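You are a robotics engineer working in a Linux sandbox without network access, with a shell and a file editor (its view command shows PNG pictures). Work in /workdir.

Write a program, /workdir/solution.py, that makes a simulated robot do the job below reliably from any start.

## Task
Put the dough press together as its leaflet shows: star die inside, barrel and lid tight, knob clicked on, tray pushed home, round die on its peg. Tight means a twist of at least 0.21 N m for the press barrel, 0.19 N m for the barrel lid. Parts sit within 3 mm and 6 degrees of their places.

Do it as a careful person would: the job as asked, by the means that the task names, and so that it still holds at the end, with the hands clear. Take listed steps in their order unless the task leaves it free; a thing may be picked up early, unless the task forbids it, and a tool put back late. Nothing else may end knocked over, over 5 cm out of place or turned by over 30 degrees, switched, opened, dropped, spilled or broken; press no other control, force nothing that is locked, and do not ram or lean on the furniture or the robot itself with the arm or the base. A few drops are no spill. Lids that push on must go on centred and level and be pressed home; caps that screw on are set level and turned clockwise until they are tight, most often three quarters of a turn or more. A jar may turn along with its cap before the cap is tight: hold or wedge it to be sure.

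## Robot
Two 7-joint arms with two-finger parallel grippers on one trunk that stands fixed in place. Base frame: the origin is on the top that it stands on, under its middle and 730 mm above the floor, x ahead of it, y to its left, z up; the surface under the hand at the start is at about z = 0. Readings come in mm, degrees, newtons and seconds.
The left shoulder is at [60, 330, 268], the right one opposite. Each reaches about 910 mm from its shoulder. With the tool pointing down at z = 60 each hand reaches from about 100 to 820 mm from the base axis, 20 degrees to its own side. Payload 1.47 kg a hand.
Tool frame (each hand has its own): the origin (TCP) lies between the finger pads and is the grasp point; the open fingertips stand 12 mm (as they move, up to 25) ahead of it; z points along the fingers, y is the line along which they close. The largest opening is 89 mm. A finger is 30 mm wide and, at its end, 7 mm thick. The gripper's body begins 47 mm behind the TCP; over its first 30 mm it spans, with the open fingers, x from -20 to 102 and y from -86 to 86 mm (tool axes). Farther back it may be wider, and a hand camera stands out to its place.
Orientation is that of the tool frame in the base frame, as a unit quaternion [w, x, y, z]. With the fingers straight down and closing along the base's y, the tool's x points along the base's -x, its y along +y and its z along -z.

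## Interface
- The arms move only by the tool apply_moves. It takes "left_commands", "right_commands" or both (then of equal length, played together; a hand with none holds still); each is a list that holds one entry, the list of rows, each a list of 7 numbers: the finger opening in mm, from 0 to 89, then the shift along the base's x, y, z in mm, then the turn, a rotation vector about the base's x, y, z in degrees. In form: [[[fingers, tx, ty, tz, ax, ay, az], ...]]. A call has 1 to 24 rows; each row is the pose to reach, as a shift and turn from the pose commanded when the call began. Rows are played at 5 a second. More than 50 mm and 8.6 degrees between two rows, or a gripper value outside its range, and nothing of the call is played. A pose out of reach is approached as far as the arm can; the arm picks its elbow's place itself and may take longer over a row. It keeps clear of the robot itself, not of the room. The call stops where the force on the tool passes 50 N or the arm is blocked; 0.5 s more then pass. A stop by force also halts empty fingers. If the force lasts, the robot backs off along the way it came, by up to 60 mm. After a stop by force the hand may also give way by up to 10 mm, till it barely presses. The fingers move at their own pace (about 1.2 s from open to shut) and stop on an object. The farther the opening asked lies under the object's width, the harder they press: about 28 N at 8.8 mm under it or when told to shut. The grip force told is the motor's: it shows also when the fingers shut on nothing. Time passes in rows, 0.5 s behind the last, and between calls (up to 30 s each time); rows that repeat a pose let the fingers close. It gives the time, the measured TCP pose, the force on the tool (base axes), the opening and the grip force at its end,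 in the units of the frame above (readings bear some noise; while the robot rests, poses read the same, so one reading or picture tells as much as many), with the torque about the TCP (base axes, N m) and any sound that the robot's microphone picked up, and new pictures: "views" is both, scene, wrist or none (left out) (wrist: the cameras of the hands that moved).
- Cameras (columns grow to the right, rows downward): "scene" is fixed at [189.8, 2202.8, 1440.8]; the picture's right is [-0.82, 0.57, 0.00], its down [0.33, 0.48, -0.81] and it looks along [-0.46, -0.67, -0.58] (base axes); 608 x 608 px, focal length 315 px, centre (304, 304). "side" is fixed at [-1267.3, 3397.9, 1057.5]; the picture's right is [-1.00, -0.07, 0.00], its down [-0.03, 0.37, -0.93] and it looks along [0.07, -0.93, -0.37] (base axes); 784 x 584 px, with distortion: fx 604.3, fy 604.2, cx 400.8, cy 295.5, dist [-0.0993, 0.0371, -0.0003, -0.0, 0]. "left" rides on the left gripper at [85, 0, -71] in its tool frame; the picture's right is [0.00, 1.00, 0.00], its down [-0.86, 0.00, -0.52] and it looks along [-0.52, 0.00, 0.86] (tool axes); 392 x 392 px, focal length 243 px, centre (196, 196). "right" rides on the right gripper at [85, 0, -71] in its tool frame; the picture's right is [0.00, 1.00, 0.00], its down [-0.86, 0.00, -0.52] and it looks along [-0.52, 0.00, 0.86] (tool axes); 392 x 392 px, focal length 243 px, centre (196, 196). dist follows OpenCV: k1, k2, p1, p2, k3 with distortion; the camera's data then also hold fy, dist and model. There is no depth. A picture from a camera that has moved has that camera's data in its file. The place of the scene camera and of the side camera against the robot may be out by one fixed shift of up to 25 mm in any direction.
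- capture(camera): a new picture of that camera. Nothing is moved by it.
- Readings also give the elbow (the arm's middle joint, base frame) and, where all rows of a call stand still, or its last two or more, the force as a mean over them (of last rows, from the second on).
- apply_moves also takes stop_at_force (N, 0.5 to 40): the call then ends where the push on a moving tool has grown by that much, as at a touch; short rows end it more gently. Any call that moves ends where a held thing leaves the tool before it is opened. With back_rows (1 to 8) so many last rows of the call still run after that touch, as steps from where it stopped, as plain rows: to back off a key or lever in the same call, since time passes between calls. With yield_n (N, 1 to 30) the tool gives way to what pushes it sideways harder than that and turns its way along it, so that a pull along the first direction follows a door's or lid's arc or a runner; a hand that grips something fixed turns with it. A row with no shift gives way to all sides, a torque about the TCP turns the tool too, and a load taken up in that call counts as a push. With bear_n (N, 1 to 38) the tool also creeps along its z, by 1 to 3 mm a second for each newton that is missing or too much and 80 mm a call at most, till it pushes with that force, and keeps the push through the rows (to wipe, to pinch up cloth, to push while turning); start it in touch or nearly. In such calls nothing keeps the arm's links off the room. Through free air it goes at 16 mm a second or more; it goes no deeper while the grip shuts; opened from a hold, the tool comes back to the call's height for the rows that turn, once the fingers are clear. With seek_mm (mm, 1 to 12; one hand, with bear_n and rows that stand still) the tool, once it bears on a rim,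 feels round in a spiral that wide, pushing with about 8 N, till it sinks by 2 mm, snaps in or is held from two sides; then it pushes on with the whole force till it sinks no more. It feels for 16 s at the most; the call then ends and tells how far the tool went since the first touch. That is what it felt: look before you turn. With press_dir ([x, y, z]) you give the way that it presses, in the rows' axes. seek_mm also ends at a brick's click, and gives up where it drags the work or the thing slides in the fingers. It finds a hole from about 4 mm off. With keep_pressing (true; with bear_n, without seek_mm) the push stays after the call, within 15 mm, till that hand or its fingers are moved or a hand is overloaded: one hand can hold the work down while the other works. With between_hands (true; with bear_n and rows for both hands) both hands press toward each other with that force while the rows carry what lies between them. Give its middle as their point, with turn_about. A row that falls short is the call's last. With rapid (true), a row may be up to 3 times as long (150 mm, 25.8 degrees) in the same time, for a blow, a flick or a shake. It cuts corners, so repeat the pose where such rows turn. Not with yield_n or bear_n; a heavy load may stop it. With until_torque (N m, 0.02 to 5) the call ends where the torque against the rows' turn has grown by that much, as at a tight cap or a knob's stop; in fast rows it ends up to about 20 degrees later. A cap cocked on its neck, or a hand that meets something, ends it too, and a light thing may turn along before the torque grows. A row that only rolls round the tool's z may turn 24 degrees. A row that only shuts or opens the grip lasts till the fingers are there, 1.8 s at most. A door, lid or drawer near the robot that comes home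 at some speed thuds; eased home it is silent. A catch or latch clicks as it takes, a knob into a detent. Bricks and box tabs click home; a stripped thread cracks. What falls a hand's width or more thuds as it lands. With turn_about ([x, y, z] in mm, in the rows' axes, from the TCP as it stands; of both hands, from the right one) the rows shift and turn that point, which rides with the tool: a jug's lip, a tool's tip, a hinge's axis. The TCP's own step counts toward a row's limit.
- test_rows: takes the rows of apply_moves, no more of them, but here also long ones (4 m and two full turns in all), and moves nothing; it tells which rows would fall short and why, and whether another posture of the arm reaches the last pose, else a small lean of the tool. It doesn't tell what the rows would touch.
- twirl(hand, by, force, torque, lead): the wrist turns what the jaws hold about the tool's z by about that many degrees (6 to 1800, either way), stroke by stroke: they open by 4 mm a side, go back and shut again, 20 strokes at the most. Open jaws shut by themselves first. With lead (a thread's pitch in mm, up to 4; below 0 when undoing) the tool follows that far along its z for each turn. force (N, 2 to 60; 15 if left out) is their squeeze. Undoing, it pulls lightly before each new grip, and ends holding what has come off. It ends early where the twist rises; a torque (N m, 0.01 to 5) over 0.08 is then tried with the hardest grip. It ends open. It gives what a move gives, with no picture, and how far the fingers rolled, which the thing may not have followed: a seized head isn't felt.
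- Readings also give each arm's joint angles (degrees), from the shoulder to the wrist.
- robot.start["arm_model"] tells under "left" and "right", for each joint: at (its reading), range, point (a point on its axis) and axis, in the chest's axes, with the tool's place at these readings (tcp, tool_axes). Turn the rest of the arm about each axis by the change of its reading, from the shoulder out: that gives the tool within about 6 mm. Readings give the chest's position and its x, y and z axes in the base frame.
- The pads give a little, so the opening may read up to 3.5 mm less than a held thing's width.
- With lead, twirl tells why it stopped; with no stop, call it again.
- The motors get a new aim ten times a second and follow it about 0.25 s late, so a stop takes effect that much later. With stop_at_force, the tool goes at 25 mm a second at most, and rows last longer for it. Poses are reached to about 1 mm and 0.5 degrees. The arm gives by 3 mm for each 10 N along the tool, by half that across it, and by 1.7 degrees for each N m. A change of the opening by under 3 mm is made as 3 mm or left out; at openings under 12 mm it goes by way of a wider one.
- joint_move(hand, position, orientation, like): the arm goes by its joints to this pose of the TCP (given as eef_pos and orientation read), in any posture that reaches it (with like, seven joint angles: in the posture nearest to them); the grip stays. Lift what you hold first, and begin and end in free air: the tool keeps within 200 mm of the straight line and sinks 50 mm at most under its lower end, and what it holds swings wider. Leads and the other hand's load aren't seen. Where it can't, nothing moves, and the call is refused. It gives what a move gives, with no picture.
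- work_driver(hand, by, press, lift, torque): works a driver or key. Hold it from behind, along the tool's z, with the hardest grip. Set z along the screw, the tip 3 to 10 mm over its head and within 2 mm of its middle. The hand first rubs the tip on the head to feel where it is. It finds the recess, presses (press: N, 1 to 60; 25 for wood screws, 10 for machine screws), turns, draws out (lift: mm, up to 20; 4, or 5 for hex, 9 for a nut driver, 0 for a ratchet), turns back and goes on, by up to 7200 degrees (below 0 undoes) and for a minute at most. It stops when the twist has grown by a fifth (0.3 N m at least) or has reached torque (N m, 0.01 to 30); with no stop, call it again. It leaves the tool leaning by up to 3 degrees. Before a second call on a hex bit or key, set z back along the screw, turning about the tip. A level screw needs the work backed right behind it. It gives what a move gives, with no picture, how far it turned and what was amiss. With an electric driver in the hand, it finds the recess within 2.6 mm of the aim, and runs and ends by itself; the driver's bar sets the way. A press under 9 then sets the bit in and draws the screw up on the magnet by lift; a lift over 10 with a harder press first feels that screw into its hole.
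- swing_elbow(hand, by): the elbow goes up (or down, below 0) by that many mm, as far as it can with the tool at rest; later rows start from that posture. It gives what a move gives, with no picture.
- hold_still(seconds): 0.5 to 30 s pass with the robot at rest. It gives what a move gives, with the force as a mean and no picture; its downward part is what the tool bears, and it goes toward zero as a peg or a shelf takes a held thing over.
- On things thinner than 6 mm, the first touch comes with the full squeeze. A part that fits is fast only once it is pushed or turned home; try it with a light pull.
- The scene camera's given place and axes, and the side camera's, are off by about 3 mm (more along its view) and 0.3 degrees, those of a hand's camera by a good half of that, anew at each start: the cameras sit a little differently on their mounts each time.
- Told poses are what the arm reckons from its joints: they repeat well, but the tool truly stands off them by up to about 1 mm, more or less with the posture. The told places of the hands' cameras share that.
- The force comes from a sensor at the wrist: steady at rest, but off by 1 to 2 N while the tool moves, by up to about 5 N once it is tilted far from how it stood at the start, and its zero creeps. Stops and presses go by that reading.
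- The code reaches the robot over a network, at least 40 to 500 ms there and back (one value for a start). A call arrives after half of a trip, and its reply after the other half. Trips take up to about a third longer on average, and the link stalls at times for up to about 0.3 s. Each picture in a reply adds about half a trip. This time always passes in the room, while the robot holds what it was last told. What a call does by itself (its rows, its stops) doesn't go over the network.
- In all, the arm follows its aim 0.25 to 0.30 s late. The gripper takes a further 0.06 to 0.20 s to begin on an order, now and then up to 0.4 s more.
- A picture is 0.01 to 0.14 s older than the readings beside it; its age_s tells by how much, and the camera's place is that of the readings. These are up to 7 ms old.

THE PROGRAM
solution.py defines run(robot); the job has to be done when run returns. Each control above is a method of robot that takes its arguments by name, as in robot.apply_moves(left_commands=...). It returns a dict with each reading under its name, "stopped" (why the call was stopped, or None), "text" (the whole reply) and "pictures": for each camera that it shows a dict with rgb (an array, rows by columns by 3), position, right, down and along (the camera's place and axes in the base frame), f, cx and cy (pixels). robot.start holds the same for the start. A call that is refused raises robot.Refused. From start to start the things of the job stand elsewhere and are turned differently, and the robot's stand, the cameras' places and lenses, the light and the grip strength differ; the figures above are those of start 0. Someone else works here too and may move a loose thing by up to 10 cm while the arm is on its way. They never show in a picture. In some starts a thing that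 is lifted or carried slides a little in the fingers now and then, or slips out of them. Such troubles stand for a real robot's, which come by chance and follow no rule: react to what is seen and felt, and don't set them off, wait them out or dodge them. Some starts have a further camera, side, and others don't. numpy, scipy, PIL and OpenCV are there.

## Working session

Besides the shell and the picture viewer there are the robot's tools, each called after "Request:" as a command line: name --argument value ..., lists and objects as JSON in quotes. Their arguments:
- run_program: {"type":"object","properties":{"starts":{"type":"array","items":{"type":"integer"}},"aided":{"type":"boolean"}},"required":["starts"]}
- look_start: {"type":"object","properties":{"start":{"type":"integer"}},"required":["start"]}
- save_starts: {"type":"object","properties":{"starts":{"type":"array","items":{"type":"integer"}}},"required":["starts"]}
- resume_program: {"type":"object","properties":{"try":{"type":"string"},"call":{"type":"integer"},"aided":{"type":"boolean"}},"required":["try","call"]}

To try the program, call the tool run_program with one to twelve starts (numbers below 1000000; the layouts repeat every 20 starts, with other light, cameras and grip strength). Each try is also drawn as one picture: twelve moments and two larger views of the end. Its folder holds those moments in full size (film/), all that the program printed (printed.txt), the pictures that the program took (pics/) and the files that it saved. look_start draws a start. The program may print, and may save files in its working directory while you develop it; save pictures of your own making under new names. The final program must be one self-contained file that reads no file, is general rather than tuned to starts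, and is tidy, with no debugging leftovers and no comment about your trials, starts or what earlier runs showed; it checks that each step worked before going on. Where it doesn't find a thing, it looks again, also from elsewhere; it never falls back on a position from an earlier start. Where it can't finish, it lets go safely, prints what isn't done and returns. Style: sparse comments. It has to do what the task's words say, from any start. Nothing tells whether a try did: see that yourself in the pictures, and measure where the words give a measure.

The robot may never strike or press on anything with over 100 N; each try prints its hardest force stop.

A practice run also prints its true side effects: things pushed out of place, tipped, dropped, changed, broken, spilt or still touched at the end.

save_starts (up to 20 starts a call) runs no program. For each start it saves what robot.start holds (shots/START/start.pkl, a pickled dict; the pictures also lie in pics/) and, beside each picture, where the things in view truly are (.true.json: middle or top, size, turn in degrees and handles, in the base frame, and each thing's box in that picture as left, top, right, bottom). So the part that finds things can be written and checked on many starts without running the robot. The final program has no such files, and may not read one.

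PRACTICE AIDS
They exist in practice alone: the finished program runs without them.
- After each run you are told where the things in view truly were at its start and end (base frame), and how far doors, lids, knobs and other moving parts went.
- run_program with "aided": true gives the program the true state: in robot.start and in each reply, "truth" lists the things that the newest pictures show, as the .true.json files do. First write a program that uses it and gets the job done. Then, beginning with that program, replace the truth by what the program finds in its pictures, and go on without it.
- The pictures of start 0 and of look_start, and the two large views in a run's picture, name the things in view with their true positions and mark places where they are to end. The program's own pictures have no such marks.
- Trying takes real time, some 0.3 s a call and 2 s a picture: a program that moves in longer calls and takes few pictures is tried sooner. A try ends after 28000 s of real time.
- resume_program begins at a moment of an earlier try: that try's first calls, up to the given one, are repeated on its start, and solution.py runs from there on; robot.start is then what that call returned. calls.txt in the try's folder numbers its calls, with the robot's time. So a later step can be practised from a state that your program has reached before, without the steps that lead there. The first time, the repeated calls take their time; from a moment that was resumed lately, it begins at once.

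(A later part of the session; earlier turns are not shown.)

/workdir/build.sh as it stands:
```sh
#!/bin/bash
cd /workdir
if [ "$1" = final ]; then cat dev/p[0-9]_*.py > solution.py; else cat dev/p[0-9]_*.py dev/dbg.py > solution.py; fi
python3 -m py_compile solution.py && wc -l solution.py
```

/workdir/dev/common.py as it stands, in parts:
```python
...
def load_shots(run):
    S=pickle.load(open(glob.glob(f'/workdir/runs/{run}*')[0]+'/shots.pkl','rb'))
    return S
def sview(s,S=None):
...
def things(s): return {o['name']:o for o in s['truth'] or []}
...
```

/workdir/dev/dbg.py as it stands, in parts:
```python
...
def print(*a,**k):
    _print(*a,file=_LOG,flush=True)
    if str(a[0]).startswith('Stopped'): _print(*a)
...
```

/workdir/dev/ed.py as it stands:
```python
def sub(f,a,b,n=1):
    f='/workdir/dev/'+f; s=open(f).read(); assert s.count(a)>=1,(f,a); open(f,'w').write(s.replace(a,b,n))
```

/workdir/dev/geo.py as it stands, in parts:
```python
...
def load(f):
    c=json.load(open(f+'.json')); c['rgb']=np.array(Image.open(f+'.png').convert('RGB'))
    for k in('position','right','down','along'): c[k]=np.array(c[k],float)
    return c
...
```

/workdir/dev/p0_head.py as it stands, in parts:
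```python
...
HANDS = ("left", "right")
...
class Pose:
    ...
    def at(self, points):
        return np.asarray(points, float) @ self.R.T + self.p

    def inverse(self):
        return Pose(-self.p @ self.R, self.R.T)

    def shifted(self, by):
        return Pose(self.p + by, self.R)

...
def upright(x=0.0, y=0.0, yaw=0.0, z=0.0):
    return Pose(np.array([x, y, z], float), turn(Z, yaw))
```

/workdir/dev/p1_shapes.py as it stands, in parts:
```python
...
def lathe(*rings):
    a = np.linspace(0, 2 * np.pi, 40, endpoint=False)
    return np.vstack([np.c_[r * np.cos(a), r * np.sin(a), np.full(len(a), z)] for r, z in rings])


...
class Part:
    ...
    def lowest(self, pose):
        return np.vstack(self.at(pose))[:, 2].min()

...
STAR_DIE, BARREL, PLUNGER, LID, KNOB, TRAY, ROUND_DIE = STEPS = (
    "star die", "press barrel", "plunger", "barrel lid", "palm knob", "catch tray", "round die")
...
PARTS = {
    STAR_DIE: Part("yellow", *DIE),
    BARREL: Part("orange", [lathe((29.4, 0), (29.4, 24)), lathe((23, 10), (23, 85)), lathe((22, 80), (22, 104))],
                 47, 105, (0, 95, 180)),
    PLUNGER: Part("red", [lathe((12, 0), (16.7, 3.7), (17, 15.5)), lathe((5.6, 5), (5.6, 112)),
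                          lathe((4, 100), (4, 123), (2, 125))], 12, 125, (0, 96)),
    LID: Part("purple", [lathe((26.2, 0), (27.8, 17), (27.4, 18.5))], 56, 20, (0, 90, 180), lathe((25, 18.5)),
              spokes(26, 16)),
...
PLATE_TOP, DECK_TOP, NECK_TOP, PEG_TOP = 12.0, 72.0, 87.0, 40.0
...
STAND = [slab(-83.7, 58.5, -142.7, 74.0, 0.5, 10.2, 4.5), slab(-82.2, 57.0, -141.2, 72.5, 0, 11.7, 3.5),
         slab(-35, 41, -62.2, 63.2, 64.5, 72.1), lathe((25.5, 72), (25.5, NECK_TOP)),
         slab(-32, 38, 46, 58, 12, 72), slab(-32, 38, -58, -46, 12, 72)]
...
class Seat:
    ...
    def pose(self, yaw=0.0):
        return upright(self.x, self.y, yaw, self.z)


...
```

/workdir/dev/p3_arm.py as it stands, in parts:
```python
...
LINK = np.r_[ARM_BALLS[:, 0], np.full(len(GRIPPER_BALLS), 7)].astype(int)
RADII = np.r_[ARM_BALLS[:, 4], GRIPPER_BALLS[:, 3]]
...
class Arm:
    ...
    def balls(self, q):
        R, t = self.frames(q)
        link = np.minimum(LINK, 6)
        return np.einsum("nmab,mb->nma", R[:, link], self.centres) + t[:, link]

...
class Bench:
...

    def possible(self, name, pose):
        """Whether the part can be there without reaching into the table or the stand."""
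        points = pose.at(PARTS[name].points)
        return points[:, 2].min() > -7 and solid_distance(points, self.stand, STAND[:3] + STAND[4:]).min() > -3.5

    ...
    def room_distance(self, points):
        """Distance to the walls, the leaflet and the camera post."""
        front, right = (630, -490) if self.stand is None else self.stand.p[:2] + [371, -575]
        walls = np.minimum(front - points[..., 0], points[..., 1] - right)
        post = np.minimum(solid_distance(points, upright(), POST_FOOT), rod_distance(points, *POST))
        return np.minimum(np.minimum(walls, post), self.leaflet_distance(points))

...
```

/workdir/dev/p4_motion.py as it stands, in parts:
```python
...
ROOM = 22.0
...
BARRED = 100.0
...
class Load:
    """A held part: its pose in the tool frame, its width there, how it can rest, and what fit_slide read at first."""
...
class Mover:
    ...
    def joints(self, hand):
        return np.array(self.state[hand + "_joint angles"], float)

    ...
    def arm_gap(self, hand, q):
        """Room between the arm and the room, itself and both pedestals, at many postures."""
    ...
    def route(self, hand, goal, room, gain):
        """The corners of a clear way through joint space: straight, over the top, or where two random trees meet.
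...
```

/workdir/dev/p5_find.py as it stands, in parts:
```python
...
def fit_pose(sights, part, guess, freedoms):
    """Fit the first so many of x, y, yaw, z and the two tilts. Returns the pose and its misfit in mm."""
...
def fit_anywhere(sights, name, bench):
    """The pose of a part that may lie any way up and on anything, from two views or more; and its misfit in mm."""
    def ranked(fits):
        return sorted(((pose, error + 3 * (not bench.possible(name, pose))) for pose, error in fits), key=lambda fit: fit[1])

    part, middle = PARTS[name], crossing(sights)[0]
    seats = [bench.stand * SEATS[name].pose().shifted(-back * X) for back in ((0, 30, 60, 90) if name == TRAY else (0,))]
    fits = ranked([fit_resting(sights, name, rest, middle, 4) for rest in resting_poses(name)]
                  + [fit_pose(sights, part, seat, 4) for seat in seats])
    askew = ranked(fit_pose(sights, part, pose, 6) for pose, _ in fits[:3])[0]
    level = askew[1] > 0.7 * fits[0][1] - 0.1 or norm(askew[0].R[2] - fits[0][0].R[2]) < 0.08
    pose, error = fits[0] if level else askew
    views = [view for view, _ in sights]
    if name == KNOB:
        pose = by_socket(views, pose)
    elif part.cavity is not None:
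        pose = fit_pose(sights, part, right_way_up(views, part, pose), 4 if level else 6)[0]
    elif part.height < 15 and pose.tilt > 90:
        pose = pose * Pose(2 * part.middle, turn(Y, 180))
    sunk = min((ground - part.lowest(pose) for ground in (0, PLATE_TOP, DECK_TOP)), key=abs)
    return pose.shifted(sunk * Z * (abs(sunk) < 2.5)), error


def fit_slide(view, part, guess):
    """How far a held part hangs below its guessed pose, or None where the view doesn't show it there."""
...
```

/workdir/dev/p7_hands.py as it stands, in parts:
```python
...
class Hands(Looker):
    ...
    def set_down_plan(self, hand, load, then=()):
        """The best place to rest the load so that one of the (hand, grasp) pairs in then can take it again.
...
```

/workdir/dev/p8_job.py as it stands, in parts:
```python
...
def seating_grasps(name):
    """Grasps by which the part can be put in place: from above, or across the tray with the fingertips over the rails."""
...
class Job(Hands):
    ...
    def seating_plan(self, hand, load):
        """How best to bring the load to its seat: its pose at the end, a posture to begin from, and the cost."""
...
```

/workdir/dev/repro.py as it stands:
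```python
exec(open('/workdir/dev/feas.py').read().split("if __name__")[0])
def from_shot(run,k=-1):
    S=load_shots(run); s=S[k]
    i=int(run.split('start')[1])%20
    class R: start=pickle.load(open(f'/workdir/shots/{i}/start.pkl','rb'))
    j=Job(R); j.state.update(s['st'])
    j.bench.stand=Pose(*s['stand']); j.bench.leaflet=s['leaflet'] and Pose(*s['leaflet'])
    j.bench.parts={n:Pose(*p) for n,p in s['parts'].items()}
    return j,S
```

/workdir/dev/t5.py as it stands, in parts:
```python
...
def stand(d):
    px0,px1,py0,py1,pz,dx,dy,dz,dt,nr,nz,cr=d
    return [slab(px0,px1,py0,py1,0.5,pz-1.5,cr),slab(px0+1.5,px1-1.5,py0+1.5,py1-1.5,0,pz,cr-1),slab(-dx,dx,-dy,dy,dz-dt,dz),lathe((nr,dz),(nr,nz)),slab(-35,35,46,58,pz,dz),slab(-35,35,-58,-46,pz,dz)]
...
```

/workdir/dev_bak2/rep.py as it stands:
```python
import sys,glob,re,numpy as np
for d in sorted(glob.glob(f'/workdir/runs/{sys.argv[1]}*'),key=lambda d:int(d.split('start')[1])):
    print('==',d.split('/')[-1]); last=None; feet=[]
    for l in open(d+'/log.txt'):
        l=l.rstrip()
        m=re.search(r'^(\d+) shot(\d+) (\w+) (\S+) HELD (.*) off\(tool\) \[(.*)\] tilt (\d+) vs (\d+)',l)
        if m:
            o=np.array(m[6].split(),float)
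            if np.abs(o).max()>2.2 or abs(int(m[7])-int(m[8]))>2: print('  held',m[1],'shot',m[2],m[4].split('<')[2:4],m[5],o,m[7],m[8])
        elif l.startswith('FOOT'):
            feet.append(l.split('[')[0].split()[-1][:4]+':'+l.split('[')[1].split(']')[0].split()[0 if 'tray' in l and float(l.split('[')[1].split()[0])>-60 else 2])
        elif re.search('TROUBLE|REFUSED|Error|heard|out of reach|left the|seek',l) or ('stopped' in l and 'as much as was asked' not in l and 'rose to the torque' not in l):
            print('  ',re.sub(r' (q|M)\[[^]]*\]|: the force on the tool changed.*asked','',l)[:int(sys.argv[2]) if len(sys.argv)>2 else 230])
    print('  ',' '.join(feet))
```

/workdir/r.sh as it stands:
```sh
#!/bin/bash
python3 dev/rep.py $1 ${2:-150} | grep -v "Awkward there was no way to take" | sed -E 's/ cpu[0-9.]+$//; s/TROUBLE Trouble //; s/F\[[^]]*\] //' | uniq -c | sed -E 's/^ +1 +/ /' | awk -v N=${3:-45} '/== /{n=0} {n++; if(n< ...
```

```bash
cd /workdir/dev && export OMP_NUM_THREADS=1 && cat > t16.py <<'E'
exec(open('/workdir/dev/exam.py').read().split("if __name__=='__main__':\n  for pat")[0])
import copy
old=PARTS[LID]; new=copy.copy(old); new.pieces=[lathe((28,0),(27.8,17),(27.2,19.5))]; new.face=lathe((26,19.5))
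for d in sorted(glob.glob('/workdir/runs/019_*')):
    S=load_shots(d.split('/')[-1]); out=[]
    for s in S:
        o=things(s).get(LID)
        if not o or not s['load'] or s['load'][0]!=LID: continue
        v=sview(s); G=v.tool*Pose(*s['load'][1:])
        true=G.at(old.middle)[2]-o['centre'][2]
        r=[fit_slide(v,p,G) for p in (old,new)]
        out.append('%.1f:'%true+'/'.join('None' if x is None else '%.1f'%x for x in r))
    print(d[-8:],out)
E
python3 t16.py
```

```text
_start12 ['-0.0:0.2/1.3', '0.0:5.2/1.1']
_start13 ['0.2:1.1/2.5', '0.1:7.4/2.2']
_start14 ['0.4:0.7/1.5', '-0.1:8.5/1.8']
_start15 ['-0.1:0.5/1.4', '0.2:2.6/1.7']
_start16 ['0.0:0.3/1.1', '-0.2:7.7/1.6']
9_start3 []
9_start4 ['0.2:0.1/1.3', '0.2:6.7/1.5']
9_start5 ['0.2:-0.2/0.4', '-0.3:0.7/0.6']
9_start6 ['-0.3:0.2/1.1', '0.1:6.2/1.1']
9_start7 ['-0.1:0.1/0.6', '-0.0:1.4/0.7']
9_start8 ['-0.6:1.0/1.3', '0.0:2.0/1.5']
9_start9 ['0.1:0.1/1.0', '0.0:5.5/1.2']
```

```bash
cd /workdir/dev && export OMP_NUM_THREADS=1 && cat > /tmp/e.py <<'E'
from ed import sub
sub('p1_shapes.py','''[lathe((26.2, 0), (27.8, 17), (27.4, 18.5))], 56, 20, (0, 90, 180), lathe((25, 18.5)),''','''[lathe((28, 0), (27.8, 17), (27.2, 19.5))], 56, 20, (0, 90, 180), lathe((26, 19.5)),''')
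sub('p5_find.py','''    sunk = min((ground - part.lowest(pose) for ground in (0, PLATE_TOP, DECK_TOP)), key=abs)
    return pose.shifted(sunk * Z * (abs(sunk) < 2.5)), error
''','''    sunk = min((ground - part.lowest(pose) for ground in bench.grounds(pose.at(part.middle))), key=abs)
    if abs(sunk) < 2.5:
        return pose.shifted(sunk * Z), error
    grounded = fit_pose(sights, part, pose.shifted(sunk * Z), 3)
    return grounded if name != KNOB and grounded[1] < error + 0.25 and bench.possible(name, grounded[0]) else (pose, error)
''')
sub('p3_arm.py','''    def possible(self, name, pose):''','''    def grounds(self, point):
        """The heights at which the table and the stand can bear a part whose middle is here."""
        x, y, _ = self.stand.inverse().at(point)
        return [0] + [top for piece, top in ((STAND[1], PLATE_TOP), (STAND[2], DECK_TOP))
                      if piece[:, 0].min() < x < piece[:, 0].max() and piece[:, 1].min() < y < piece[:, 1].max()]

    def possible(self, name, pose):''')
E
PYTHONPATH=. python3 /tmp/e.py && time python3 exam.py '' 01 02 2>&1 > /tmp/exam.txt; grep -c ok /tmp/exam.txt; grep -v '^ok' /tmp/exam.txt; grep lid /tmp/exam.txt
```

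```text
162
BAD 015_start12 465 palm knob 3 [-0.8 -0.8  4.2] 168 165 [441.0, 361.0, 14.0] e0.21
BAD 015_start12 589 palm knob 3 [-1.1  0.5  5. ] 180 180 [407.0, -351.0, 10.0] e0.38
BAD 018_start0 62 star die 3 [-0.7 -1.4  0.7] 0 14 [378.0, -73.0, 93.0] e0.38
BAD 019_start3 221 barrel lid 3 [-0.1  0.2  5.1] 180 180 [463.0, -149.0, 10.0] e0.69
BAD 020_start3 566 palm knob 3 [ 0.1 -0.3  5. ] 180 180 [458.0, -360.0, 10.0] e0.42
ok  019_start3 193 barrel lid 3 [ 0.1  0.2 -0.5] 180 180 [463.0, -149.0, 10.0] e0.38
ok  019_start3 207 barrel lid 3 [-0.1  0.4 -0.5] 180 180 [463.0, -149.0, 10.0] e0.16
BAD 019_start3 221 barrel lid 3 [-0.1  0.2  5.1] 180 180 [463.0, -149.0, 10.0] e0.69
ok  019_start3 237 barrel lid 3 [-0.   0.9 -0.5] 180 180 [463.0, -149.0, 10.0] e0.22
ok  019_start3 252 barrel lid 3 [-0.2  0.3 -0.5] 180 180 [463.0, -149.0, 10.0] e0.24
ok  019_start3 269 barrel lid 3 [-0.2  0.7 -0.5] 180 180 [463.0, -149.0, 10.0] e0.23
ok  019_start3 285 barrel lid 3 [-0.3  0.8 -0.5] 180 180 [463.0, -149.0, 10.0] e0.22
ok  019_start3 300 barrel lid 3 [ 0.   0.3 -0.5] 180 180 [463.0, -149.0, 10.0] e0.40
ok  019_start3 319 barrel lid 3 [-0.2  0.5 -0.5] 180 180 [463.0, -149.0, 10.0] e0.21
ok  019_start3 333 barrel lid 3 [-0.1  0.4 -0.5] 180 180 [463.0, -149.0, 10.0] e0.41
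ok  019_start3 348 barrel lid 3 [-0.4  0.3 -0.5] 180 180 [463.0, -149.0, 10.0] e0.21
ok  020_start14 341 barrel lid 3 [ 0.1 -0.7 -0.5] 180 180 [362.0, 41.0, 10.0] e0.15
ok  020_start14 424 barrel lid 3 [ 0.9 -1.1  0. ] 0 0 [439.0, 241.0, 10.0] e0.41
ok  020_start3 462 barrel lid 3 [0.3 0.4 0. ] 0 0 [439.0, 104.0, 10.0] e0.39
real	2m37.221s
user	2m36.034s
sys	0m1.177s
```

```bash
cd /workdir/dev && export OMP_NUM_THREADS=1 && cat > /tmp/e.py <<'E'
from ed import sub
sub('p5_find.py','''    if abs(sunk) < 2.5:
        return pose.shifted(sunk * Z), error
    grounded = fit_pose(sights, part, pose.shifted(sunk * Z), 3)
    return grounded if name != KNOB and grounded[1] < error + 0.25 and bench.possible(name, grounded[0]) else (pose, error)
''','''    return pose.shifted(sunk * Z * (abs(sunk) < (6 if level and name == LID else 2.5))), error
''')
E
PYTHONPATH=. python3 /tmp/e.py && python3 exam.py lid 019 020 2>&1; (time python3 feas.py 0 1 2 3 4 5 6 7 8 9 > /tmp/f1.txt 2>&1 &  python3 feas.py 10 11 12 13 14 15 16 17 18 19 > /tmp/f2.txt 2>&1; wait); cut -c1-220 /tmp/f1.txt /tmp/f2.txt
```

```text
ok  019_start3 193 barrel lid 3 [-0.2  0.2 -0.5] 180 180 [463.0, -149.0, 10.0] e0.17
ok  019_start3 207 barrel lid 3 [-0.1  0.4 -0.5] 180 180 [463.0, -149.0, 10.0] e0.16
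ok  019_start3 221 barrel lid 3 [-0.1  0.2 -0.5] 180 180 [463.0, -149.0, 10.0] e0.69
ok  019_start3 237 barrel lid 3 [-0.   0.9 -0.5] 180 180 [463.0, -149.0, 10.0] e0.22
ok  019_start3 252 barrel lid 3 [-0.2  0.3 -0.5] 180 180 [463.0, -149.0, 10.0] e0.24
ok  019_start3 269 barrel lid 3 [-0.2  0.7 -0.5] 180 180 [463.0, -149.0, 10.0] e0.23
ok  019_start3 285 barrel lid 3 [-0.3  0.8 -0.5] 180 180 [463.0, -149.0, 10.0] e0.22
ok  019_start3 300 barrel lid 3 [ 0.1  0.5 -0.5] 180 180 [463.0, -149.0, 10.0] e0.19
ok  019_start3 319 barrel lid 3 [-0.2  0.5 -0.5] 180 180 [463.0, -149.0, 10.0] e0.21
ok  019_start3 333 barrel lid 3 [-0.5  0.1 -0.5] 180 180 [463.0, -149.0, 10.0] e0.23
ok  019_start3 348 barrel lid 3 [-0.4  0.3 -0.5] 180 180 [463.0, -149.0, 10.0] e0.21
ok  020_start14 341 barrel lid 3 [ 0.1 -0.7 -0.5] 180 180 [362.0, 41.0, 10.0] e0.15
ok  020_start14 424 barrel lid 3 [ 0.9 -1.1  0. ] 0 0 [439.0, 241.0, 10.0] e0.41
ok  020_start3 462 barrel lid 3 [0.3 0.4 0. ] 0 0 [439.0, 104.0, 10.0] e0.39
0 die l0:1+0 | barr r50:6+2 down2 r0:0+1 | plun l0:12+0 | lid l0:1+4 | knob r0:2+1 | tray l10:1+2 to-46 | die r0:6+7 11s
1 die r0:4+0 | barr r46:2+3 down3 r0:0+0 | plun l30:1+1 down1 l0:0+0 | lid r0:0+4 | knob l0:0+0 | tray l0:1+4 to-55 | die r0:2+7 28s
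2 die r0:0+0 | barr l50:6+1 down2 l0:0+0 | plun l0:0+0 | lid r0:1+4 | knob l0:5+0 | tray l20:4+6 to-61 | die r0:0+7 8s
3 die r0:1+1 | barr r45:1+1 down2 r0:0+1 | plun l0:0+0 | lid l0:1+4 | knob r45:1+1 down1 r0:0+1 | tray r30:3+1 down1 r10:0+17 to-75 | die r0:3+9 21s
4 die r0:0+0 | barr l0:1+1 down2 l45:1+2 down3 l0:1+0 | plun l0:0+0 | lid l0:2+4 | knob l0:7+0 | tray l30:9+7 to-61 | die r0:5+7 13s
5 die r0:0+0 | barr l15:1+1 down3 l45:3+2 down2 r0:0+0 | plun r0:0+0 | lid l0:0+4 | knob l0:0+0 | tray r10:3+3 to-58 | die l0:3+10 14s
6 die r0:1+0 | barr r45:2+3 down5 r0:4+0 | plun l0:0+0 | lid l0:2+4 | knob l0:1+0 | tray r30:3+2 to-22 | die l0:1+10 8s
7 die l0:1+0 | barr r45:3+1 down1 r0:0+0 | plun r0:0+0 | lid r0:0+4 | knob l0:1+0 | tray r10:7+3 to-58 | die l0:1+10 8s
8 die r0:1+0 | barr l46:8+1 down3 l0:0+0 | plun l56:1+1 down1 l0:0+0 | lid l0:2+4 | knob r45:1+1 down3 r0:0+0 | tray l10:1+5 to-58 | die l0:3+10 25s
9 die l0:0+0 | barr r45:5+3 down3 r0:1+1 | plun l0:0+0 | lid l0:5+4 | knob r45:1+2 down3 r0:2+1 | tray l30:4+1 down2 l10:0+14 to-75 | die r30:6+1 down2 r0:1+7 21s
10 die r0:1+0 | barr r15:7+2 down7 r46:3+1 down2 r0:1+0 | plun r0:0+0 | lid r0:3+4 | knob r45:1+1 down2 r0:1+0 | tray l10:2+23 to-78 | die l0:1+12 20s
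11 die r0:0+0 | barr r30:3+1 down3 r46:2+1 down2 r0:1+0 | plun r0:1+0 | lid r0:0+4 | knob r0:0+0 | tray l20:1+2 to-25 | die r0:1+8 17s
12 die l15:5+1 down2 l0:0+1 | barr r50:3+2 down2 r0:1+0 | plun r0:1+0 | lid l0:2+4 | knob l15:15+1 down2 l0:1+1 | tray l30:9+1 down5 l10:2+22 to-75 | die r30:1+1 down2 r0:1+9 22s
13 die r0:1+0 | barr l45:1+1 down2 l0:0+0 | plun l0:0+0 | lid l30:4+1 down1 l0:1+4 | knob l0:1+0 | tray r0:3+3 to-55 | die r0:8+7 13s
14 die r30:2+1 down2 r0:1+1 | barr r46:3+1 down2 r0:0+1 | plun l0:0+0 | lid l0:2+4 | knob r45:1+1 down1 r0:0+1 | tray l30:6+3 to-22 | die r30:2+1 down1 r0:0+7 21s
15 die l0:2+0 | barr r46:2+3 down5 r0:3+0 | plun r0:3+0 | lid l0:1+4 | knob l0:1+0 | tray l20:11+12 to-72 | die r0:5+7 8s
16 die r0:1+0 | barr r19:3+1 down5 r46:3+1 down2 r0:0+0 | plun l0:0+0 | lid r0:1+4 | knob r30:4+1 down1 r0:0+0 | tray l30:12+2 down2 l10:0+13 to-75 | die l0:1+12 26s
17 die l0:6+0 | barr r15:2+1 down3 r45:1+3 down3 r0:0+0 | plun l0:0+0 | lid r0:3+4 | knob l0:0+0 | tray r0:7+3 to-55 | die l0:2+10 11s
18 die r0:4+0 | barr r45:1+3 down4 r0:2+0 | plun l0:0+0 | lid l30:4+1 down1 l0:0+4 | knob r0:0+0 | tray r10:1+6 to-58 | die r0:2+7 15s
19 die r0:0+0 | barr l46:11+2 down3 l0:1+0 | plun l0:0+0 | lid l0:0+4 | knob r0:3+0 | tray r0:4+4 to-67 | die r30:4+1 down1 r0:0+7 11s
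real	2m37.297s
user	2m34.798s
sys	0m1.227s
```

```bash
cd /workdir && ./build.sh && cp -r dev dev_bak3 && rm -f dev_bak3/*.pkl; df -h /workdir | tail -1; du -sh runs
```

```text
1917 solution.py
/dev/vda        252G  5.8G   76G   8% /
3.6G	runs
```

Request:
run_program --starts '[3,14,0,1,2,10,11,17,18,19]' --aided true

```text
start 3: the program ran to its end; ended at 744 s after 391 calls; force stops 0; side effects: none; picture: runs/021_start3/film.png
truly, at the start (base frame, mm): star die middle [320.0, 165.0, 6.0], turned 169.0 degrees; plunger middle [396.0, 80.0, 63.0], turned -175.0 degrees; catch tray middle [178.0, -199.0, 13.0], turned -34.0 degrees; round die middle [324.0, -15.0, 6.0], turned 162.0 degrees; press barrel middle [210.0, -549.0, 27.0], turned 18.0 degrees; barrel lid middle [415.0, -31.0, 10.0], turned -5.0 degrees; palm knob middle [260.0, -377.0, 15.0], turned -123.0 degrees; dough press leaflet middle [586.0, -180.0, 133.0], turned -92.0 degrees; caddy handle middle [460.0, 330.0, 67.0], turned -90.0 degrees; dye pot middle [360.0, 320.0, 29.0], turned -90.0 degrees
truly, at the end (base frame, mm): star die middle [370.0, -171.0, 90.0], turned 150.0 degrees; plunger middle [370.0, -170.0, 159.0], turned 128.0 degrees; catch tray middle [348.0, -170.0, 25.0], turned 90.0 degrees; round die middle [341.0, -275.0, 18.0], turned -31.0 degrees; press barrel middle [370.0, -170.0, 127.0], turned -143.0 degrees; barrel lid middle [370.0, -170.0, 176.0], turned -56.0 degrees; palm knob middle [370.0, -170.0, 224.0], turned -127.0 degrees

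start 14: the program ran to its end; ended at 759 s after 389 calls; force stops 0; side effects: none; picture: runs/021_start14/film.png
truly, at the start (base frame, mm): star die middle [244.0, -221.0, 6.0], turned 48.0 degrees; plunger middle [393.0, 121.0, 63.0], turned 127.0 degrees; catch tray middle [188.0, 257.0, 13.0], turned 165.0 degrees; press barrel middle [377.0, -359.0, 27.0], turned 128.0 degrees; barrel lid middle [452.0, 24.0, 10.0], turned 90.0 degrees; palm knob middle [205.0, -417.0, 15.0], turned 81.0 degrees; dough press leaflet middle [626.0, -94.0, 133.0], turned -90.0 degrees
truly, at the end (base frame, mm): plunger middle [370.0, -70.0, 159.0], turned 142.0 degrees; catch tray middle [349.0, -71.0, 25.0], turned 90.0 degrees; round die middle [340.0, -175.0, 18.0], turned -130.0 degrees; press barrel middle [370.0, -70.0, 127.0], turned 64.0 degrees; barrel lid middle [370.0, -70.0, 176.0], turned 98.0 degrees; palm knob middle [370.0, -70.0, 224.0], turned 65.0 degrees

start 0: the program ran to its end; ended at 671 s after 332 calls; force stops 0; side effects: none; picture: runs/021_start0/film.png
truly, at the start (base frame, mm): star die middle [334.0, 78.0, 6.0], turned -93.0 degrees; plunger middle [592.0, 159.0, 63.0], turned -108.0 degrees; catch tray middle [356.0, 174.0, 13.0], turned 66.0 degrees; round die middle [313.0, -283.0, 6.0], turned 31.0 degrees; press barrel middle [218.0, -258.0, 27.0], turned -98.0 degrees; barrel lid middle [182.0, -82.0, 10.0], turned 133.0 degrees; palm knob middle [368.0, -413.0, 15.0], turned -84.0 degrees; dough press leaflet middle [591.0, -113.0, 133.0], turned -90.0 degrees; caddy handle middle [460.0, 430.0, 67.0], turned -90.0 degrees; dye pot middle [360.0, 420.0, 29.0], turned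 -90.0 degrees
truly, at the end (base frame, mm): star die middle [371.0, -70.0, 90.0], turned -79.0 degrees; plunger middle [370.0, -71.0, 159.0], turned -105.0 degrees; catch tray middle [348.0, -71.0, 25.0], turned -90.0 degrees; round die middle [340.0, -174.0, 18.0], turned 80.0 degrees; press barrel middle [370.0, -70.0, 127.0], turned -14.0 degrees; barrel lid middle [370.0, -70.0, 176.0], turned 113.0 degrees; palm knob middle [370.0, -71.0, 224.0], turned -57.0 degrees

start 1: the program ran to its end; ended at 741 s after 348 calls; force stops 0; side effects: none; picture: runs/021_start1/film.png
truly, at the start (base frame, mm): star die middle [232.0, 148.0, 6.0], turned 115.0 degrees; plunger middle [121.0, 136.0, 63.0], turned -120.0 degrees; catch tray middle [380.0, 383.0, 13.0], turned -161.0 degrees; round die middle [207.0, -49.0, 6.0], turned -65.0 degrees; press barrel middle [194.0, -246.0, 27.0], turned 96.0 degrees; barrel lid middle [467.0, -141.0, 10.0], turned 87.0 degrees; palm knob middle [317.0, -187.0, 15.0], turned 164.0 degrees; dough press leaflet middle [624.0, 10.0, 133.0], turned -90.0 degrees
truly, at the end (base frame, mm): star die middle [370.0, 31.0, 90.0], turned 89.0 degrees; plunger middle [370.0, 30.0, 159.0], turned -162.0 degrees; catch tray middle [348.0, 31.0, 25.0], turned 90.0 degrees; round die middle [340.0, -74.0, 18.0], turned 128.0 degrees; press barrel middle [370.0, 30.0, 127.0], turned 116.0 degrees; barrel lid middle [370.0, 30.0, 176.0], turned 102.0 degrees; palm knob middle [370.0, 30.0, 224.0], turned 149.0 degrees

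start 2: the program ran to its end; ended at 639 s after 318 calls; force stops 0; side effects: none; picture: runs/021_start2/film.png
truly, at the start (base frame, mm): star die middle [215.0, 63.0, 6.0], turned -129.0 degrees; plunger middle [467.0, 272.0, 63.0], turned 31.0 degrees; catch tray middle [206.0, 205.0, 13.0], turned -65.0 degrees; round die middle [456.0, -203.0, 6.0], turned -140.0 degrees; press barrel middle [226.0, -77.0, 27.0], turned -98.0 degrees; barrel lid middle [364.0, 199.0, 10.0], turned -157.0 degrees; palm knob middle [289.0, -326.0, 15.0], turned 155.0 degrees; dough press leaflet middle [613.0, -34.0, 133.0], turned -89.0 degrees
truly, at the end (base frame, mm): plunger middle [370.0, 30.0, 159.0], turned 24.0 degrees; catch tray middle [348.0, 31.0, 25.0], turned 90.0 degrees; round die middle [341.0, -75.0, 18.0], turned -14.0 degrees; press barrel middle [370.0, 30.0, 127.0], turned 43.0 degrees; barrel lid middle [370.0, 30.0, 176.0], turned 149.0 degrees; palm knob middle [370.0, 30.0, 224.0], turned 125.0 degrees

start 10: the program ran to its end; ended at 749 s after 363 calls; force stops 0; side effects: none; picture: runs/021_start10/film.png
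truly, at the start (base frame, mm): star die middle [179.0, 21.0, 6.0], turned -51.0 degrees; plunger middle [335.0, 175.0, 63.0], turned 44.0 degrees; catch tray middle [366.0, 357.0, 13.0], turned -146.0 degrees; round die middle [335.0, -256.0, 6.0], turned 37.0 degrees; press barrel middle [406.0, -67.0, 27.0], turned 95.0 degrees; barrel lid middle [166.0, 111.0, 10.0], turned -142.0 degrees; palm knob middle [271.0, -331.0, 15.0], turned 86.0 degrees; dough press leaflet middle [561.0, -57.0, 133.0], turned -90.0 degrees; caddy handle middle [410.0, 480.0, 67.0], turned -90.0 degrees; dye pot middle [310.0, 470.0, 29.0], turned -90.0 degrees
truly, at the end (base frame, mm): plunger middle [320.0, -20.0, 159.0], turned -2.0 degrees; catch tray middle [298.0, -21.0, 25.0], turned 90.0 degrees; round die middle [290.0, -124.0, 18.0], turned -16.0 degrees; press barrel middle [320.0, -20.0, 127.0], turned 124.0 degrees; barrel lid middle [320.0, -20.0, 176.0], turned -146.0 degrees; palm knob middle [320.0, -20.0, 224.0], turned -163.0 degrees

start 11: the program ran to its end; ended at 663 s after 363 calls; force stops 0; side effects: none; picture: runs/021_start11/film.png
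truly, at the start (base frame, mm): star die middle [480.0, 141.0, 6.0], turned -114.0 degrees; plunger middle [454.0, -42.0, 63.0], turned -50.0 degrees; catch tray middle [385.0, 282.0, 13.0], turned -121.0 degrees; round die middle [236.0, 44.0, 6.0], turned 149.0 degrees; press barrel middle [243.0, -308.0, 27.0], turned -135.0 degrees; barrel lid middle [372.0, 170.0, 10.0], turned 115.0 degrees; palm knob middle [457.0, -258.0, 15.0], turned 112.0 degrees; dough press leaflet middle [624.0, -90.0, 133.0], turned -90.0 degrees; caddy handle middle [460.0, 430.0, 67.0], turned -90.0 degrees
truly, at the end (base frame, mm): plunger middle [370.0, -70.0, 159.0], turned -40.0 degrees; catch tray middle [349.0, -71.0, 25.0], turned -90.0 degrees; round die middle [340.0, -175.0, 18.0], turned 84.0 degrees; press barrel middle [370.0, -70.0, 127.0], turned 108.0 degrees; barrel lid middle [370.0, -70.0, 176.0], turned 131.0 degrees; palm knob middle [370.0, -70.0, 224.0], turned 114.0 degrees

start 17: the program ran to its end; ended at 721 s after 328 calls; force stops 0; side effects: none; picture: runs/021_start17/film.png
truly, at the start (base frame, mm): star die middle [256.0, -25.0, 6.0], turned -105.0 degrees; plunger middle [404.0, 164.0, 63.0], turned 13.0 degrees; catch tray middle [204.0, 202.0, 13.0], turned 51.0 degrees; round die middle [193.0, -113.0, 6.0], turned -29.0 degrees; press barrel middle [134.0, -1.0, 27.0], turned -146.0 degrees; barrel lid middle [319.0, 183.0, 10.0], turned -18.0 degrees; palm knob middle [301.0, -180.0, 15.0], turned 6.0 degrees; dough press leaflet middle [624.0, 10.0, 133.0], turned -90.0 degrees
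truly, at the end (base frame, mm): plunger middle [370.0, 30.0, 159.0], turned 27.0 degrees; catch tray middle [348.0, 29.0, 25.0], turned -90.0 degrees; round die middle [341.0, -76.0, 18.0], turned 70.0 degrees; press barrel middle [370.0, 30.0, 127.0], turned 123.0 degrees; barrel lid middle [370.0, 30.0, 176.0], turned -16.0 degrees; palm knob middle [370.0, 30.0, 224.0], turned -5.0 degrees

start 18: the program ran to its end; ended at 739 s after 357 calls; force stops 0; side effects: none; picture: runs/021_start18/film.png
truly, at the start (base frame, mm): plunger middle [540.0, 352.0, 63.0], turned 108.0 degrees; catch tray middle [332.0, 216.0, 13.0], turned 15.0 degrees; press barrel middle [233.0, -243.0, 27.0], turned 99.0 degrees; barrel lid middle [186.0, 256.0, 10.0], turned 165.0 degrees; palm knob middle [442.0, -300.0, 15.0], turned 51.0 degrees; dough press leaflet middle [596.0, 35.0, 133.0], turned -90.0 degrees
truly, at the end (base frame, mm): plunger middle [370.0, 30.0, 159.0], turned 55.0 degrees; catch tray middle [348.0, 30.0, 25.0], turned 90.0 degrees; round die middle [341.0, -75.0, 18.0], turned -155.0 degrees; press barrel middle [370.0, 30.0, 127.0], turned -138.0 degrees; barrel lid middle [370.0, 30.0, 176.0], turned 86.0 degrees; palm knob middle [370.0, 30.0, 224.0], turned 55.0 degrees

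start 19: the program ran to its end; ended at 669 s after 326 calls; force stops 0; side effects: none; picture: runs/021_start19/film.png
truly, at the start (base frame, mm): star die middle [231.0, 28.0, 6.0], turned -93.0 degrees; plunger middle [475.0, -40.0, 63.0], turned 179.0 degrees; catch tray middle [298.0, 234.0, 13.0], turned 29.0 degrees; press barrel middle [425.0, -199.0, 27.0], turned 40.0 degrees; barrel lid middle [482.0, 299.0, 10.0], turned 162.0 degrees; palm knob middle [365.0, -338.0, 15.0], turned 42.0 degrees; dough press leaflet middle [608.0, 29.0, 133.0], turned -91.0 degrees
truly, at the end (base frame, mm): plunger middle [370.0, 30.0, 159.0], turned 159.0 degrees; catch tray middle [348.0, 30.0, 25.0], turned -90.0 degrees; round die middle [340.0, -75.0, 18.0], turned 130.0 degrees; press barrel middle [370.0, 30.0, 127.0], turned -94.0 degrees; barrel lid middle [370.0, 30.0, 176.0], turned 149.0 degrees; palm knob middle [370.0, 30.0, 224.0], turned 43.0 degrees
```

```bash
cd /workdir && ./r.sh 021 170 30 | cut -c1-200; cat runs/021_start3/printed.txt | head -20
```

```text
 == 021_start0
 (0.5) (-0.8) (0.5) (0.7) (0.4) snap (-0.8) (0.9) push -45.1 True  (-0.4) t 670.6 cpu 25 calls 332
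 == 021_start1
 76 t133.8 r leg<follow<travel<set_down<move  p[ 290.1 -231.   123.7] tilt14.1 w45.6/28.4 like-err142 !! the right forearm leant on something, up to 61 N
 the right arm was stopped (right hand): the arm was blocked (forearm on something outside)
 79 t139.4 r leg<follow<travel<set_down<recover  p[ 288.9 -230.4  129.2] tilt13.7 w45.6/28.4 like-err134 !! the right forearm leant on something, up to 5
 the right arm was stopped (right hand): the arm was blocked (forearm on something outside)
 81 t143.8 r leg<follow<travel<set_down<recover  p[ 289.7 -232.6  127.1] tilt13.2 w45.6/27.8 like-err132 !! the right forearm leant on something, up to 4
 the right arm was stopped (right hand): the arm was blocked (forearm on something outside)
 84 t149.4 r leg<follow<travel<set_down<recover  p[ 288.9 -232.9  132.7] tilt12.7 w45.6/27.4 like-err69 !! the right forearm leant on something, up to 58
 the right arm was stopped (right hand): the arm was blocked (forearm on something outside)
 EXAMINE press barrel [ 439.8 -319.2   52.5] tilt 0 truth ([440.0, -320.0, 53.0], 0)
 (0.3) (0.0) (0.1) (0.2) (0.6) snap (-0.3) (0.5) push -59.9 True  (0.4) t 740.7 cpu 39 calls 348
 == 021_start2
 (-0.1) (-0.2) (-0.1) (0.1) (0.5) snap (-0.7) (0.2) push -60.8 True  (-0.1) t 639.2 cpu 23 calls 318
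 == 021_start3
 147 t284.9 r rise<pick<fetch<lower<drop_in  p[396.9  80.5 197.1] tilt0.2 w0.0/20.7 !! stopped in row 5 (right hand): the held thing left the tool
 the plunger slipped out of the fingers
 EXAMINE plunger [396.2  79.5  62.5] tilt 0 truth ([396.0, 80.0, 63.0], 0)
 (-0.3) (-0.4) (-0.4) (0.3) (0.2) snap (-0.7) (0.1) push -75.2 True  (-0.1) t 744.0 cpu 38 calls 391
 == 021_start10
 (-0.5) (-0.8) (-0.1) (-0.3) (0.5) snap (-0.9) (0.5) push -77.3 True  (0.2) t 748.6 cpu 36 calls 363
 == 021_start11
 263 t506.6 l leg<follow<travel<fetch<start_tray  p[216.9 -28.  226.5] tilt17.0 w42.0/0.1 like-err9 !! stopped (left hand): the held thing left the tool
 the catch tray slipped out of the fingers
 EXAMINE catch tray [357.5 106.9  13. ] tilt 0 truth ([358.0, 107.0, 13.0], 0)
 held 296 shot 49 ['check_hold', 'fetch'] catch tray [0.7 0.3 3.3] 4 0
 held 299 shot 50 ['check_hold', 'start_tray'] catch tray [-0.2  0.4 -2.9] 4 0
 (0.4) (0.2) (0.7) (0.6) (1.2) snap (0.1) (1.1) push -33.2 True  (0.4) t 663.2 cpu 33 calls 363
 == 021_start14
 (-0.4) (-0.6) (-0.6) (0.8) (-0.1) snap (-0.9) (0.6) push -21.7 True  (-0.3) t 758.7 cpu 39 calls 389
 == 021_start17
 (0.3) (0.3) (0.5) (0.6) (0.9) snap (-0.1) (0.6) push -57.8 True  (0.4) t 721.0 cpu 25 calls 328
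 == 021_start18
 105 t181.4 r rise<pick<fetch<lower<screw_on  p[ 599.9 -359.5  164.9] tilt0.0 w32.8/0.0 !! stopped in row 5 (right hand): the held thing left the tool
 the press barrel slipped out of the fingers
 EXAMINE press barrel [ 599.9 -358.4   52.5] tilt 0 truth ([600.0, -359.0, 53.0], 0)
 (0.2) (-0.1) (-0.5) (-0.2) (0.6) snap (-0.4) (0.6) push -57.7 True  (0.1) t 738.9 cpu 30 calls 357
 == 021_start19
 (0.1) (0.0) (0.3) (0.7) (0.8) snap (-0.2) (0.3) push -66.4 True  (0.2) t 668.5 cpu 24 calls 326
```

View /workdir/runs/021_start14/film.png

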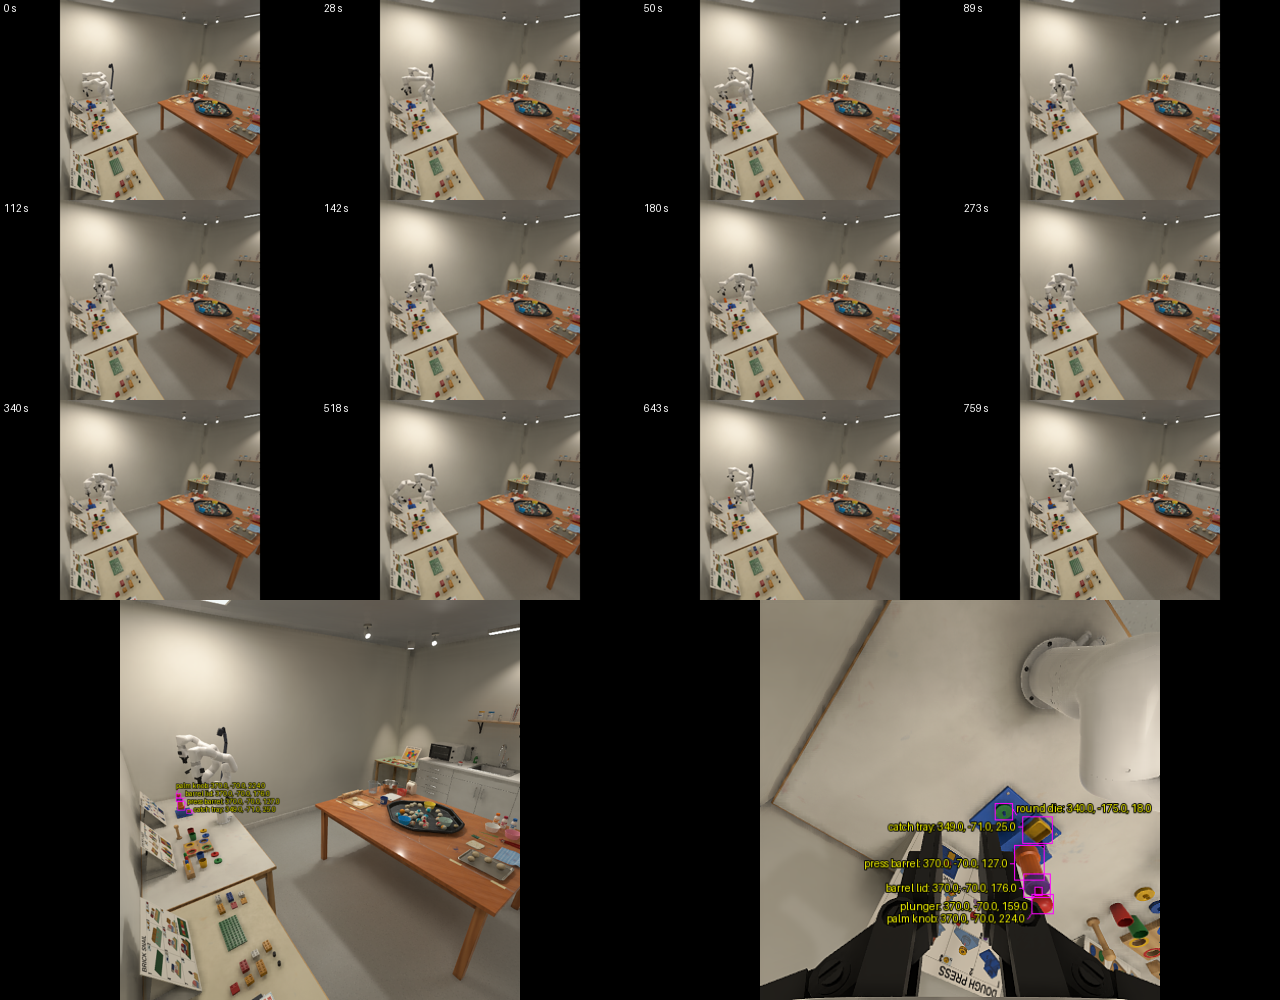

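```bash
cd /workdir && grep -nE '^(6[6-9]|7[0-9]|8[0-9]) |ROUTE|SURVEY' runs/021_start1/log.txt | cut -c1-330 | sed -E 's/F\[[^]]*\] M\[[^]]*\] //' | head -40
```

```text
24:SURVEY [370.   30.5   0. ] 0.13 leaflet [526.6   9.5   0. ] {'star die': np.float64(2.3166891156676783), 'plunger': np.float64(3.5855965668439884), 'palm knob': np.float64(2.3447602088148702), 'round die': np.float64(2.6756227038176457), 'press barrel': np.float64(4.21565184257956), 'barrel lid': np.float64(2.5138503217128876
62:66 shot13 right still_there<pick<move<straighten<fetch
63:67 t117.5 r go<pick<move<straighten<fetch  p[ 196.8 -239.6   93.6] tilt46.4 w58.8/0.2 q[57, -8, 1, 156, -18, 77, -30]
64:69 shot14 right still_there<pick<move<straighten<fetch
65:70 t120.4 r go<pick<move<straighten<fetch  p[ 195.6 -238.2   88.5] tilt46.3 w58.8/0.1 q[57, -7, 1, 156, -18, 76, -30]
66:71 t123.6 r touch<close_on<pick<move<straighten {'stop_at_force': 8} p[ 195.8 -238.3   38.8] tilt46.3 w58.8/0.0 q[56, 3, 1, 157, -20, 65, -26]
67:72 t125.4 r grip<close_on<pick<move<straighten  p[ 195.7 -238.3   38.8] tilt46.3 w45.9/28.1 q[56, 3, 1, 157, -20, 65, -26]
68:74 shot15 right pick<move<straighten<fetch<lower
70:75 t129.0 r rise<pick<move<straighten<fetch  p[ 195.9 -238.3  118.3] tilt46.2 w45.9/28.3 q[57, -13, 2, 155, -17, 82, -32]
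71:76 t133.8 r leg<follow<travel<set_down<move  p[ 290.1 -231.   123.7] tilt14.1 w45.6/28.4 q[46, -31, -30, 160, -6, 58, 1] like-err142 !! the right forearm leant on something, up to 61 N | stopped (right hand): the arm was blocked (forearm on something outside); the commanded pose is now th
73:78 t138.3 r rise<travel<set_down<recover<fit  p[ 288.  -230.   129.5] tilt14.0 w45.6/27.6 q[45, -31, -29, 159, -6, 60, 2] !! the right forearm leant on something, up to 51 N
74:79 t139.4 r leg<follow<travel<set_down<recover  p[ 288.9 -230.4  129.2] tilt13.7 w45.6/28.4 q[45, -31, -29, 159, -6, 60, 2] like-err134 !! the right forearm leant on something, up to 58 N | stopped (right hand): the arm was blocked (forearm on something outside); the commanded pose is now
76:81 t143.8 r leg<follow<travel<set_down<recover  p[ 289.7 -232.6  127.1] tilt13.2 w45.6/27.8 q[45, -31, -29, 159, -7, 59, 3] like-err132 !! the right forearm leant on something, up to 43 N | stopped (right hand): the arm was blocked (forearm on something outside); the commanded pose is now 
78:83 t148.2 r rise<travel<set_down<recover<fit  p[ 288.3 -231.6  132.9] tilt13.2 w45.6/27.6 q[45, -32, -28, 159, -7, 60, 3] !! the right forearm leant on something, up to 49 N
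79:84 t149.4 r leg<follow<travel<set_down<recover  p[ 288.9 -232.9  132.7] tilt12.7 w45.6/27.4 q[44, -32, -28, 159, -7, 60, 4] like-err69 !! the right forearm leant on something, up to 58 N | stopped (right hand): the arm was blocked (forearm on something outside); the commanded pose is now 
81:ROUTE 2 cpu0.2
82:86 t155.1 r leg<follow<travel<set_down<recover  p[ 422.9 -395.2  252.6] tilt5.1 w45.6/28.0 q[27, -28, -34, 136, -13, 65, 10] like-err1 !! the right forearm leant on something, up to 9 N
83:87 t158.1 r leg<follow<travel<set_down<recover  p[ 432.3 -345.4  162.5] tilt21.9 w45.6/28.1 q[46, -1, -39, 129, -16, 70, 72] like-err5
84:88 t160.5 r leg<follow<travel<set_down<recover  p[ 443.9 -308.2  139.2] tilt50.1 w45.6/28.0 q[74, 25, -54, 120, -20, 76, 135] like-err1
85:89 t162.1 r go<set_down<recover<fit  p[ 443.4 -308.    84. ] tilt49.9 w45.6/28.1 q[70, 32, -50, 122, -16, 69, 136]
148:ROUTE 2 cpu0.1
169:ROUTE 2 cpu0.1
204:ROUTE 2 cpu0.1
229:ROUTE 2 cpu0.1
285:ROUTE 3 cpu0.3
334:ROUTE 3 cpu1.0
```

```bash
cd /workdir/dev && export OMP_NUM_THREADS=1 && cat > t17.py <<'E'
exec(open('/workdir/dev/repro.py').read())
j,S=from_shot('021_start1',15)
print(j.joints('left'),j.bench.stand.p)
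a=j.arms['right']
for q in ([57,-13,2,155,-17,82,-32],[46,-31,-30,160,-6,58,1],[45,-31,-29,159,-6,60,2],[44,-32,-28,159,-7,60,4]):
    c=a.balls(np.array(q,float))[0]
    print(q,j.arm_gap('right',np.array([q],float)))
    print(np.c_[LINK,c,RADII,j.bench.room_distance(c)-RADII][5:20].round().astype(int))
E
python3 t17.py | head -40; grep -n "^76 " ../runs/021_start1/log.txt; sed -n 74,78p ../runs/021_start1/calls.txt
```

```text
[ -35.4  -45.2    0.2  110.1    0.1  115.  -120.2] [369.32 -71.4    0.  ]
[57, -13, 2, 155, -17, 82, -32] [64.66]
[[   1   33 -353  416   55  238]
 [   2   35 -368  465   50  228]
 [   2   37 -354  519   52  240]
 [   2   37 -334  564   72  241]
 [   3  115 -380  567   75  191]
 [   3  150 -341  544   38  268]
 [   3  160 -295  528   38  308]
 [   3  107 -247  551   46  232]
 [   3  120 -226  519   47  220]
 [   3  135 -203  484   46  210]
 [   4  151 -177  444   44  203]
 [   4  196 -166  419   40  234]
 [   4  242 -155  394   36  269]
 [   4  258 -130  356   45  259]
 [   5  192 -110  343   42  192]]
[46, -31, -30, 160, -6, 58, 1] [74.07]
[[   1   -2 -379  398   55  212]
 [   2  -12 -405  441   50  192]
 [   2  -10 -414  496   52  180]
 [   2   -4 -415  545   72  160]
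 [   3   25 -497  524   75   74]
 [   3   79 -484  508   38  124]
 [   3  117 -453  504   38  155]
 [   3  106 -392  546   46  208]
 [   3  131 -376  520   47  224]
 [   3  160 -357  491   46  243]
 [   4  191 -337  458   44  266]
 [   4  231 -352  426   40  255]
 [   4  270 -367  393   36  244]
 [   4  301 -346  361   45  255]
 [   5  273 -284  374   42  321]]
[45, -31, -29, 159, -6, 60, 2] [75.77]
[[   1   -2 -378  398   55  213]
 [   2  -14 -404  441   50  193]
 [   2  -12 -412  496   52  182]
 [   2   -6 -413  545   72  162]
 [   3   23 -496  525   75   76]
 [   3   78 -483  510   38  125]
71:76 t133.8 r leg<follow<travel<set_down<move  p[ 290.1 -231.   123.7] tilt14.1 F[-0.1 -0.7 -1. ] M[0.1, 0.01, -0.02] w45.6/28.4 q[46, -31, -30, 160, -6, 58, 1] like-err142 !! the right forearm leant on something, up to 61 N | stopped (right hand): the arm was blocked (forearm on something outside); the commanded pose is now the measured one
74 127.0 s capture
75 129.0 s apply_moves
76 133.8 s joint_move
77 136.5 s hold_still
78 138.3 s apply_moves
```

```bash
cd /workdir/dev && export OMP_NUM_THREADS=1 && sed -i "s#glob.glob(f'/workdir/runs/{run}\*')\[0\]#sorted(glob.glob(f'/workdir/runs/{run}*'))[0]#" common.py && cat > t17.py <<'E'
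exec(open('/workdir/dev/repro.py').read())
j,S=from_shot('021_start1',15)
print(j.joints('left'),j.bench.stand.p)
s=S[15]; s14=S[14]
n=BARREL; pose=Pose(*s14['parts'][n]); T=Pose(*s['pose'])
j.bench.parts.pop(n,None); j.bench.fitted={STAR_DIE}
j.load['right']=Load(n,T.inverse()*pose,45.9,upright())
j.state['right_joint angles']=[57,-13,2,155,-17,82,-32]; j.state['right_eef_pos']=[195.9,-238.3,118.3]
grasps=seating_grasps(n)
def seating(hand, grasp): return j.seating_plan(hand, Load(n, grasp.inverse(), grasp.width, upright()))[2]
then=[pair for pair in itertools.product(HANDS, grasps[::len(grasps) // 8]) if seating(*pair) < BARRED]
place,q,cost=j.set_down_plan('right',j.load['right'],then)
print(place.p,q,cost)
w=j.route('right',q,ROOM,0.7); print(w)
print(j.arm_gap('right',np.linspace(j.joints('right'),q,10)))
print(j.arm_gap('right',np.array([[46,-31,-30,160,-6,58,1.]])))
E
python3 t17.py | head -40; grep -h "like-err" ../runs/0{19,20,21}*/log.txt | grep -oE "like-err[0-9]+" | sed 's/like-err//' | sort -n | uniq -c | tail -30 | tr '\n' ';'
```

```text
[   0.3  -45.1   -0.1  110.1   -0.1  114.9 -120. ] [370.    30.47   0.  ]
[ 440. -320.    0.] [ 47.39  17.46 -25.   119.46 -29.73  81.44 143.47] 2.3832935388818295
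[array([ 47.39,  17.46, -25.  , 119.46, -29.73,  81.44, 143.47])]
[ 64.66  95.42 106.64 114.64 122.24 129.44 136.25 142.69 139.28 115.49]
[-27.79]
      4 16;      4 17;      5 18;      1 19;      1 20;      6 22;      2 23;      2 24;      3 25;      1 26;      1 27;      1 28;      1 30;      1 31;      1 32;      1 47;      1 49;      1 50;      1 51;      1 57;      1 69;      1 79;      1 116;      1 127;      1 128;      1 132;      1 134;      1 142;      1 149;      1 173;
```

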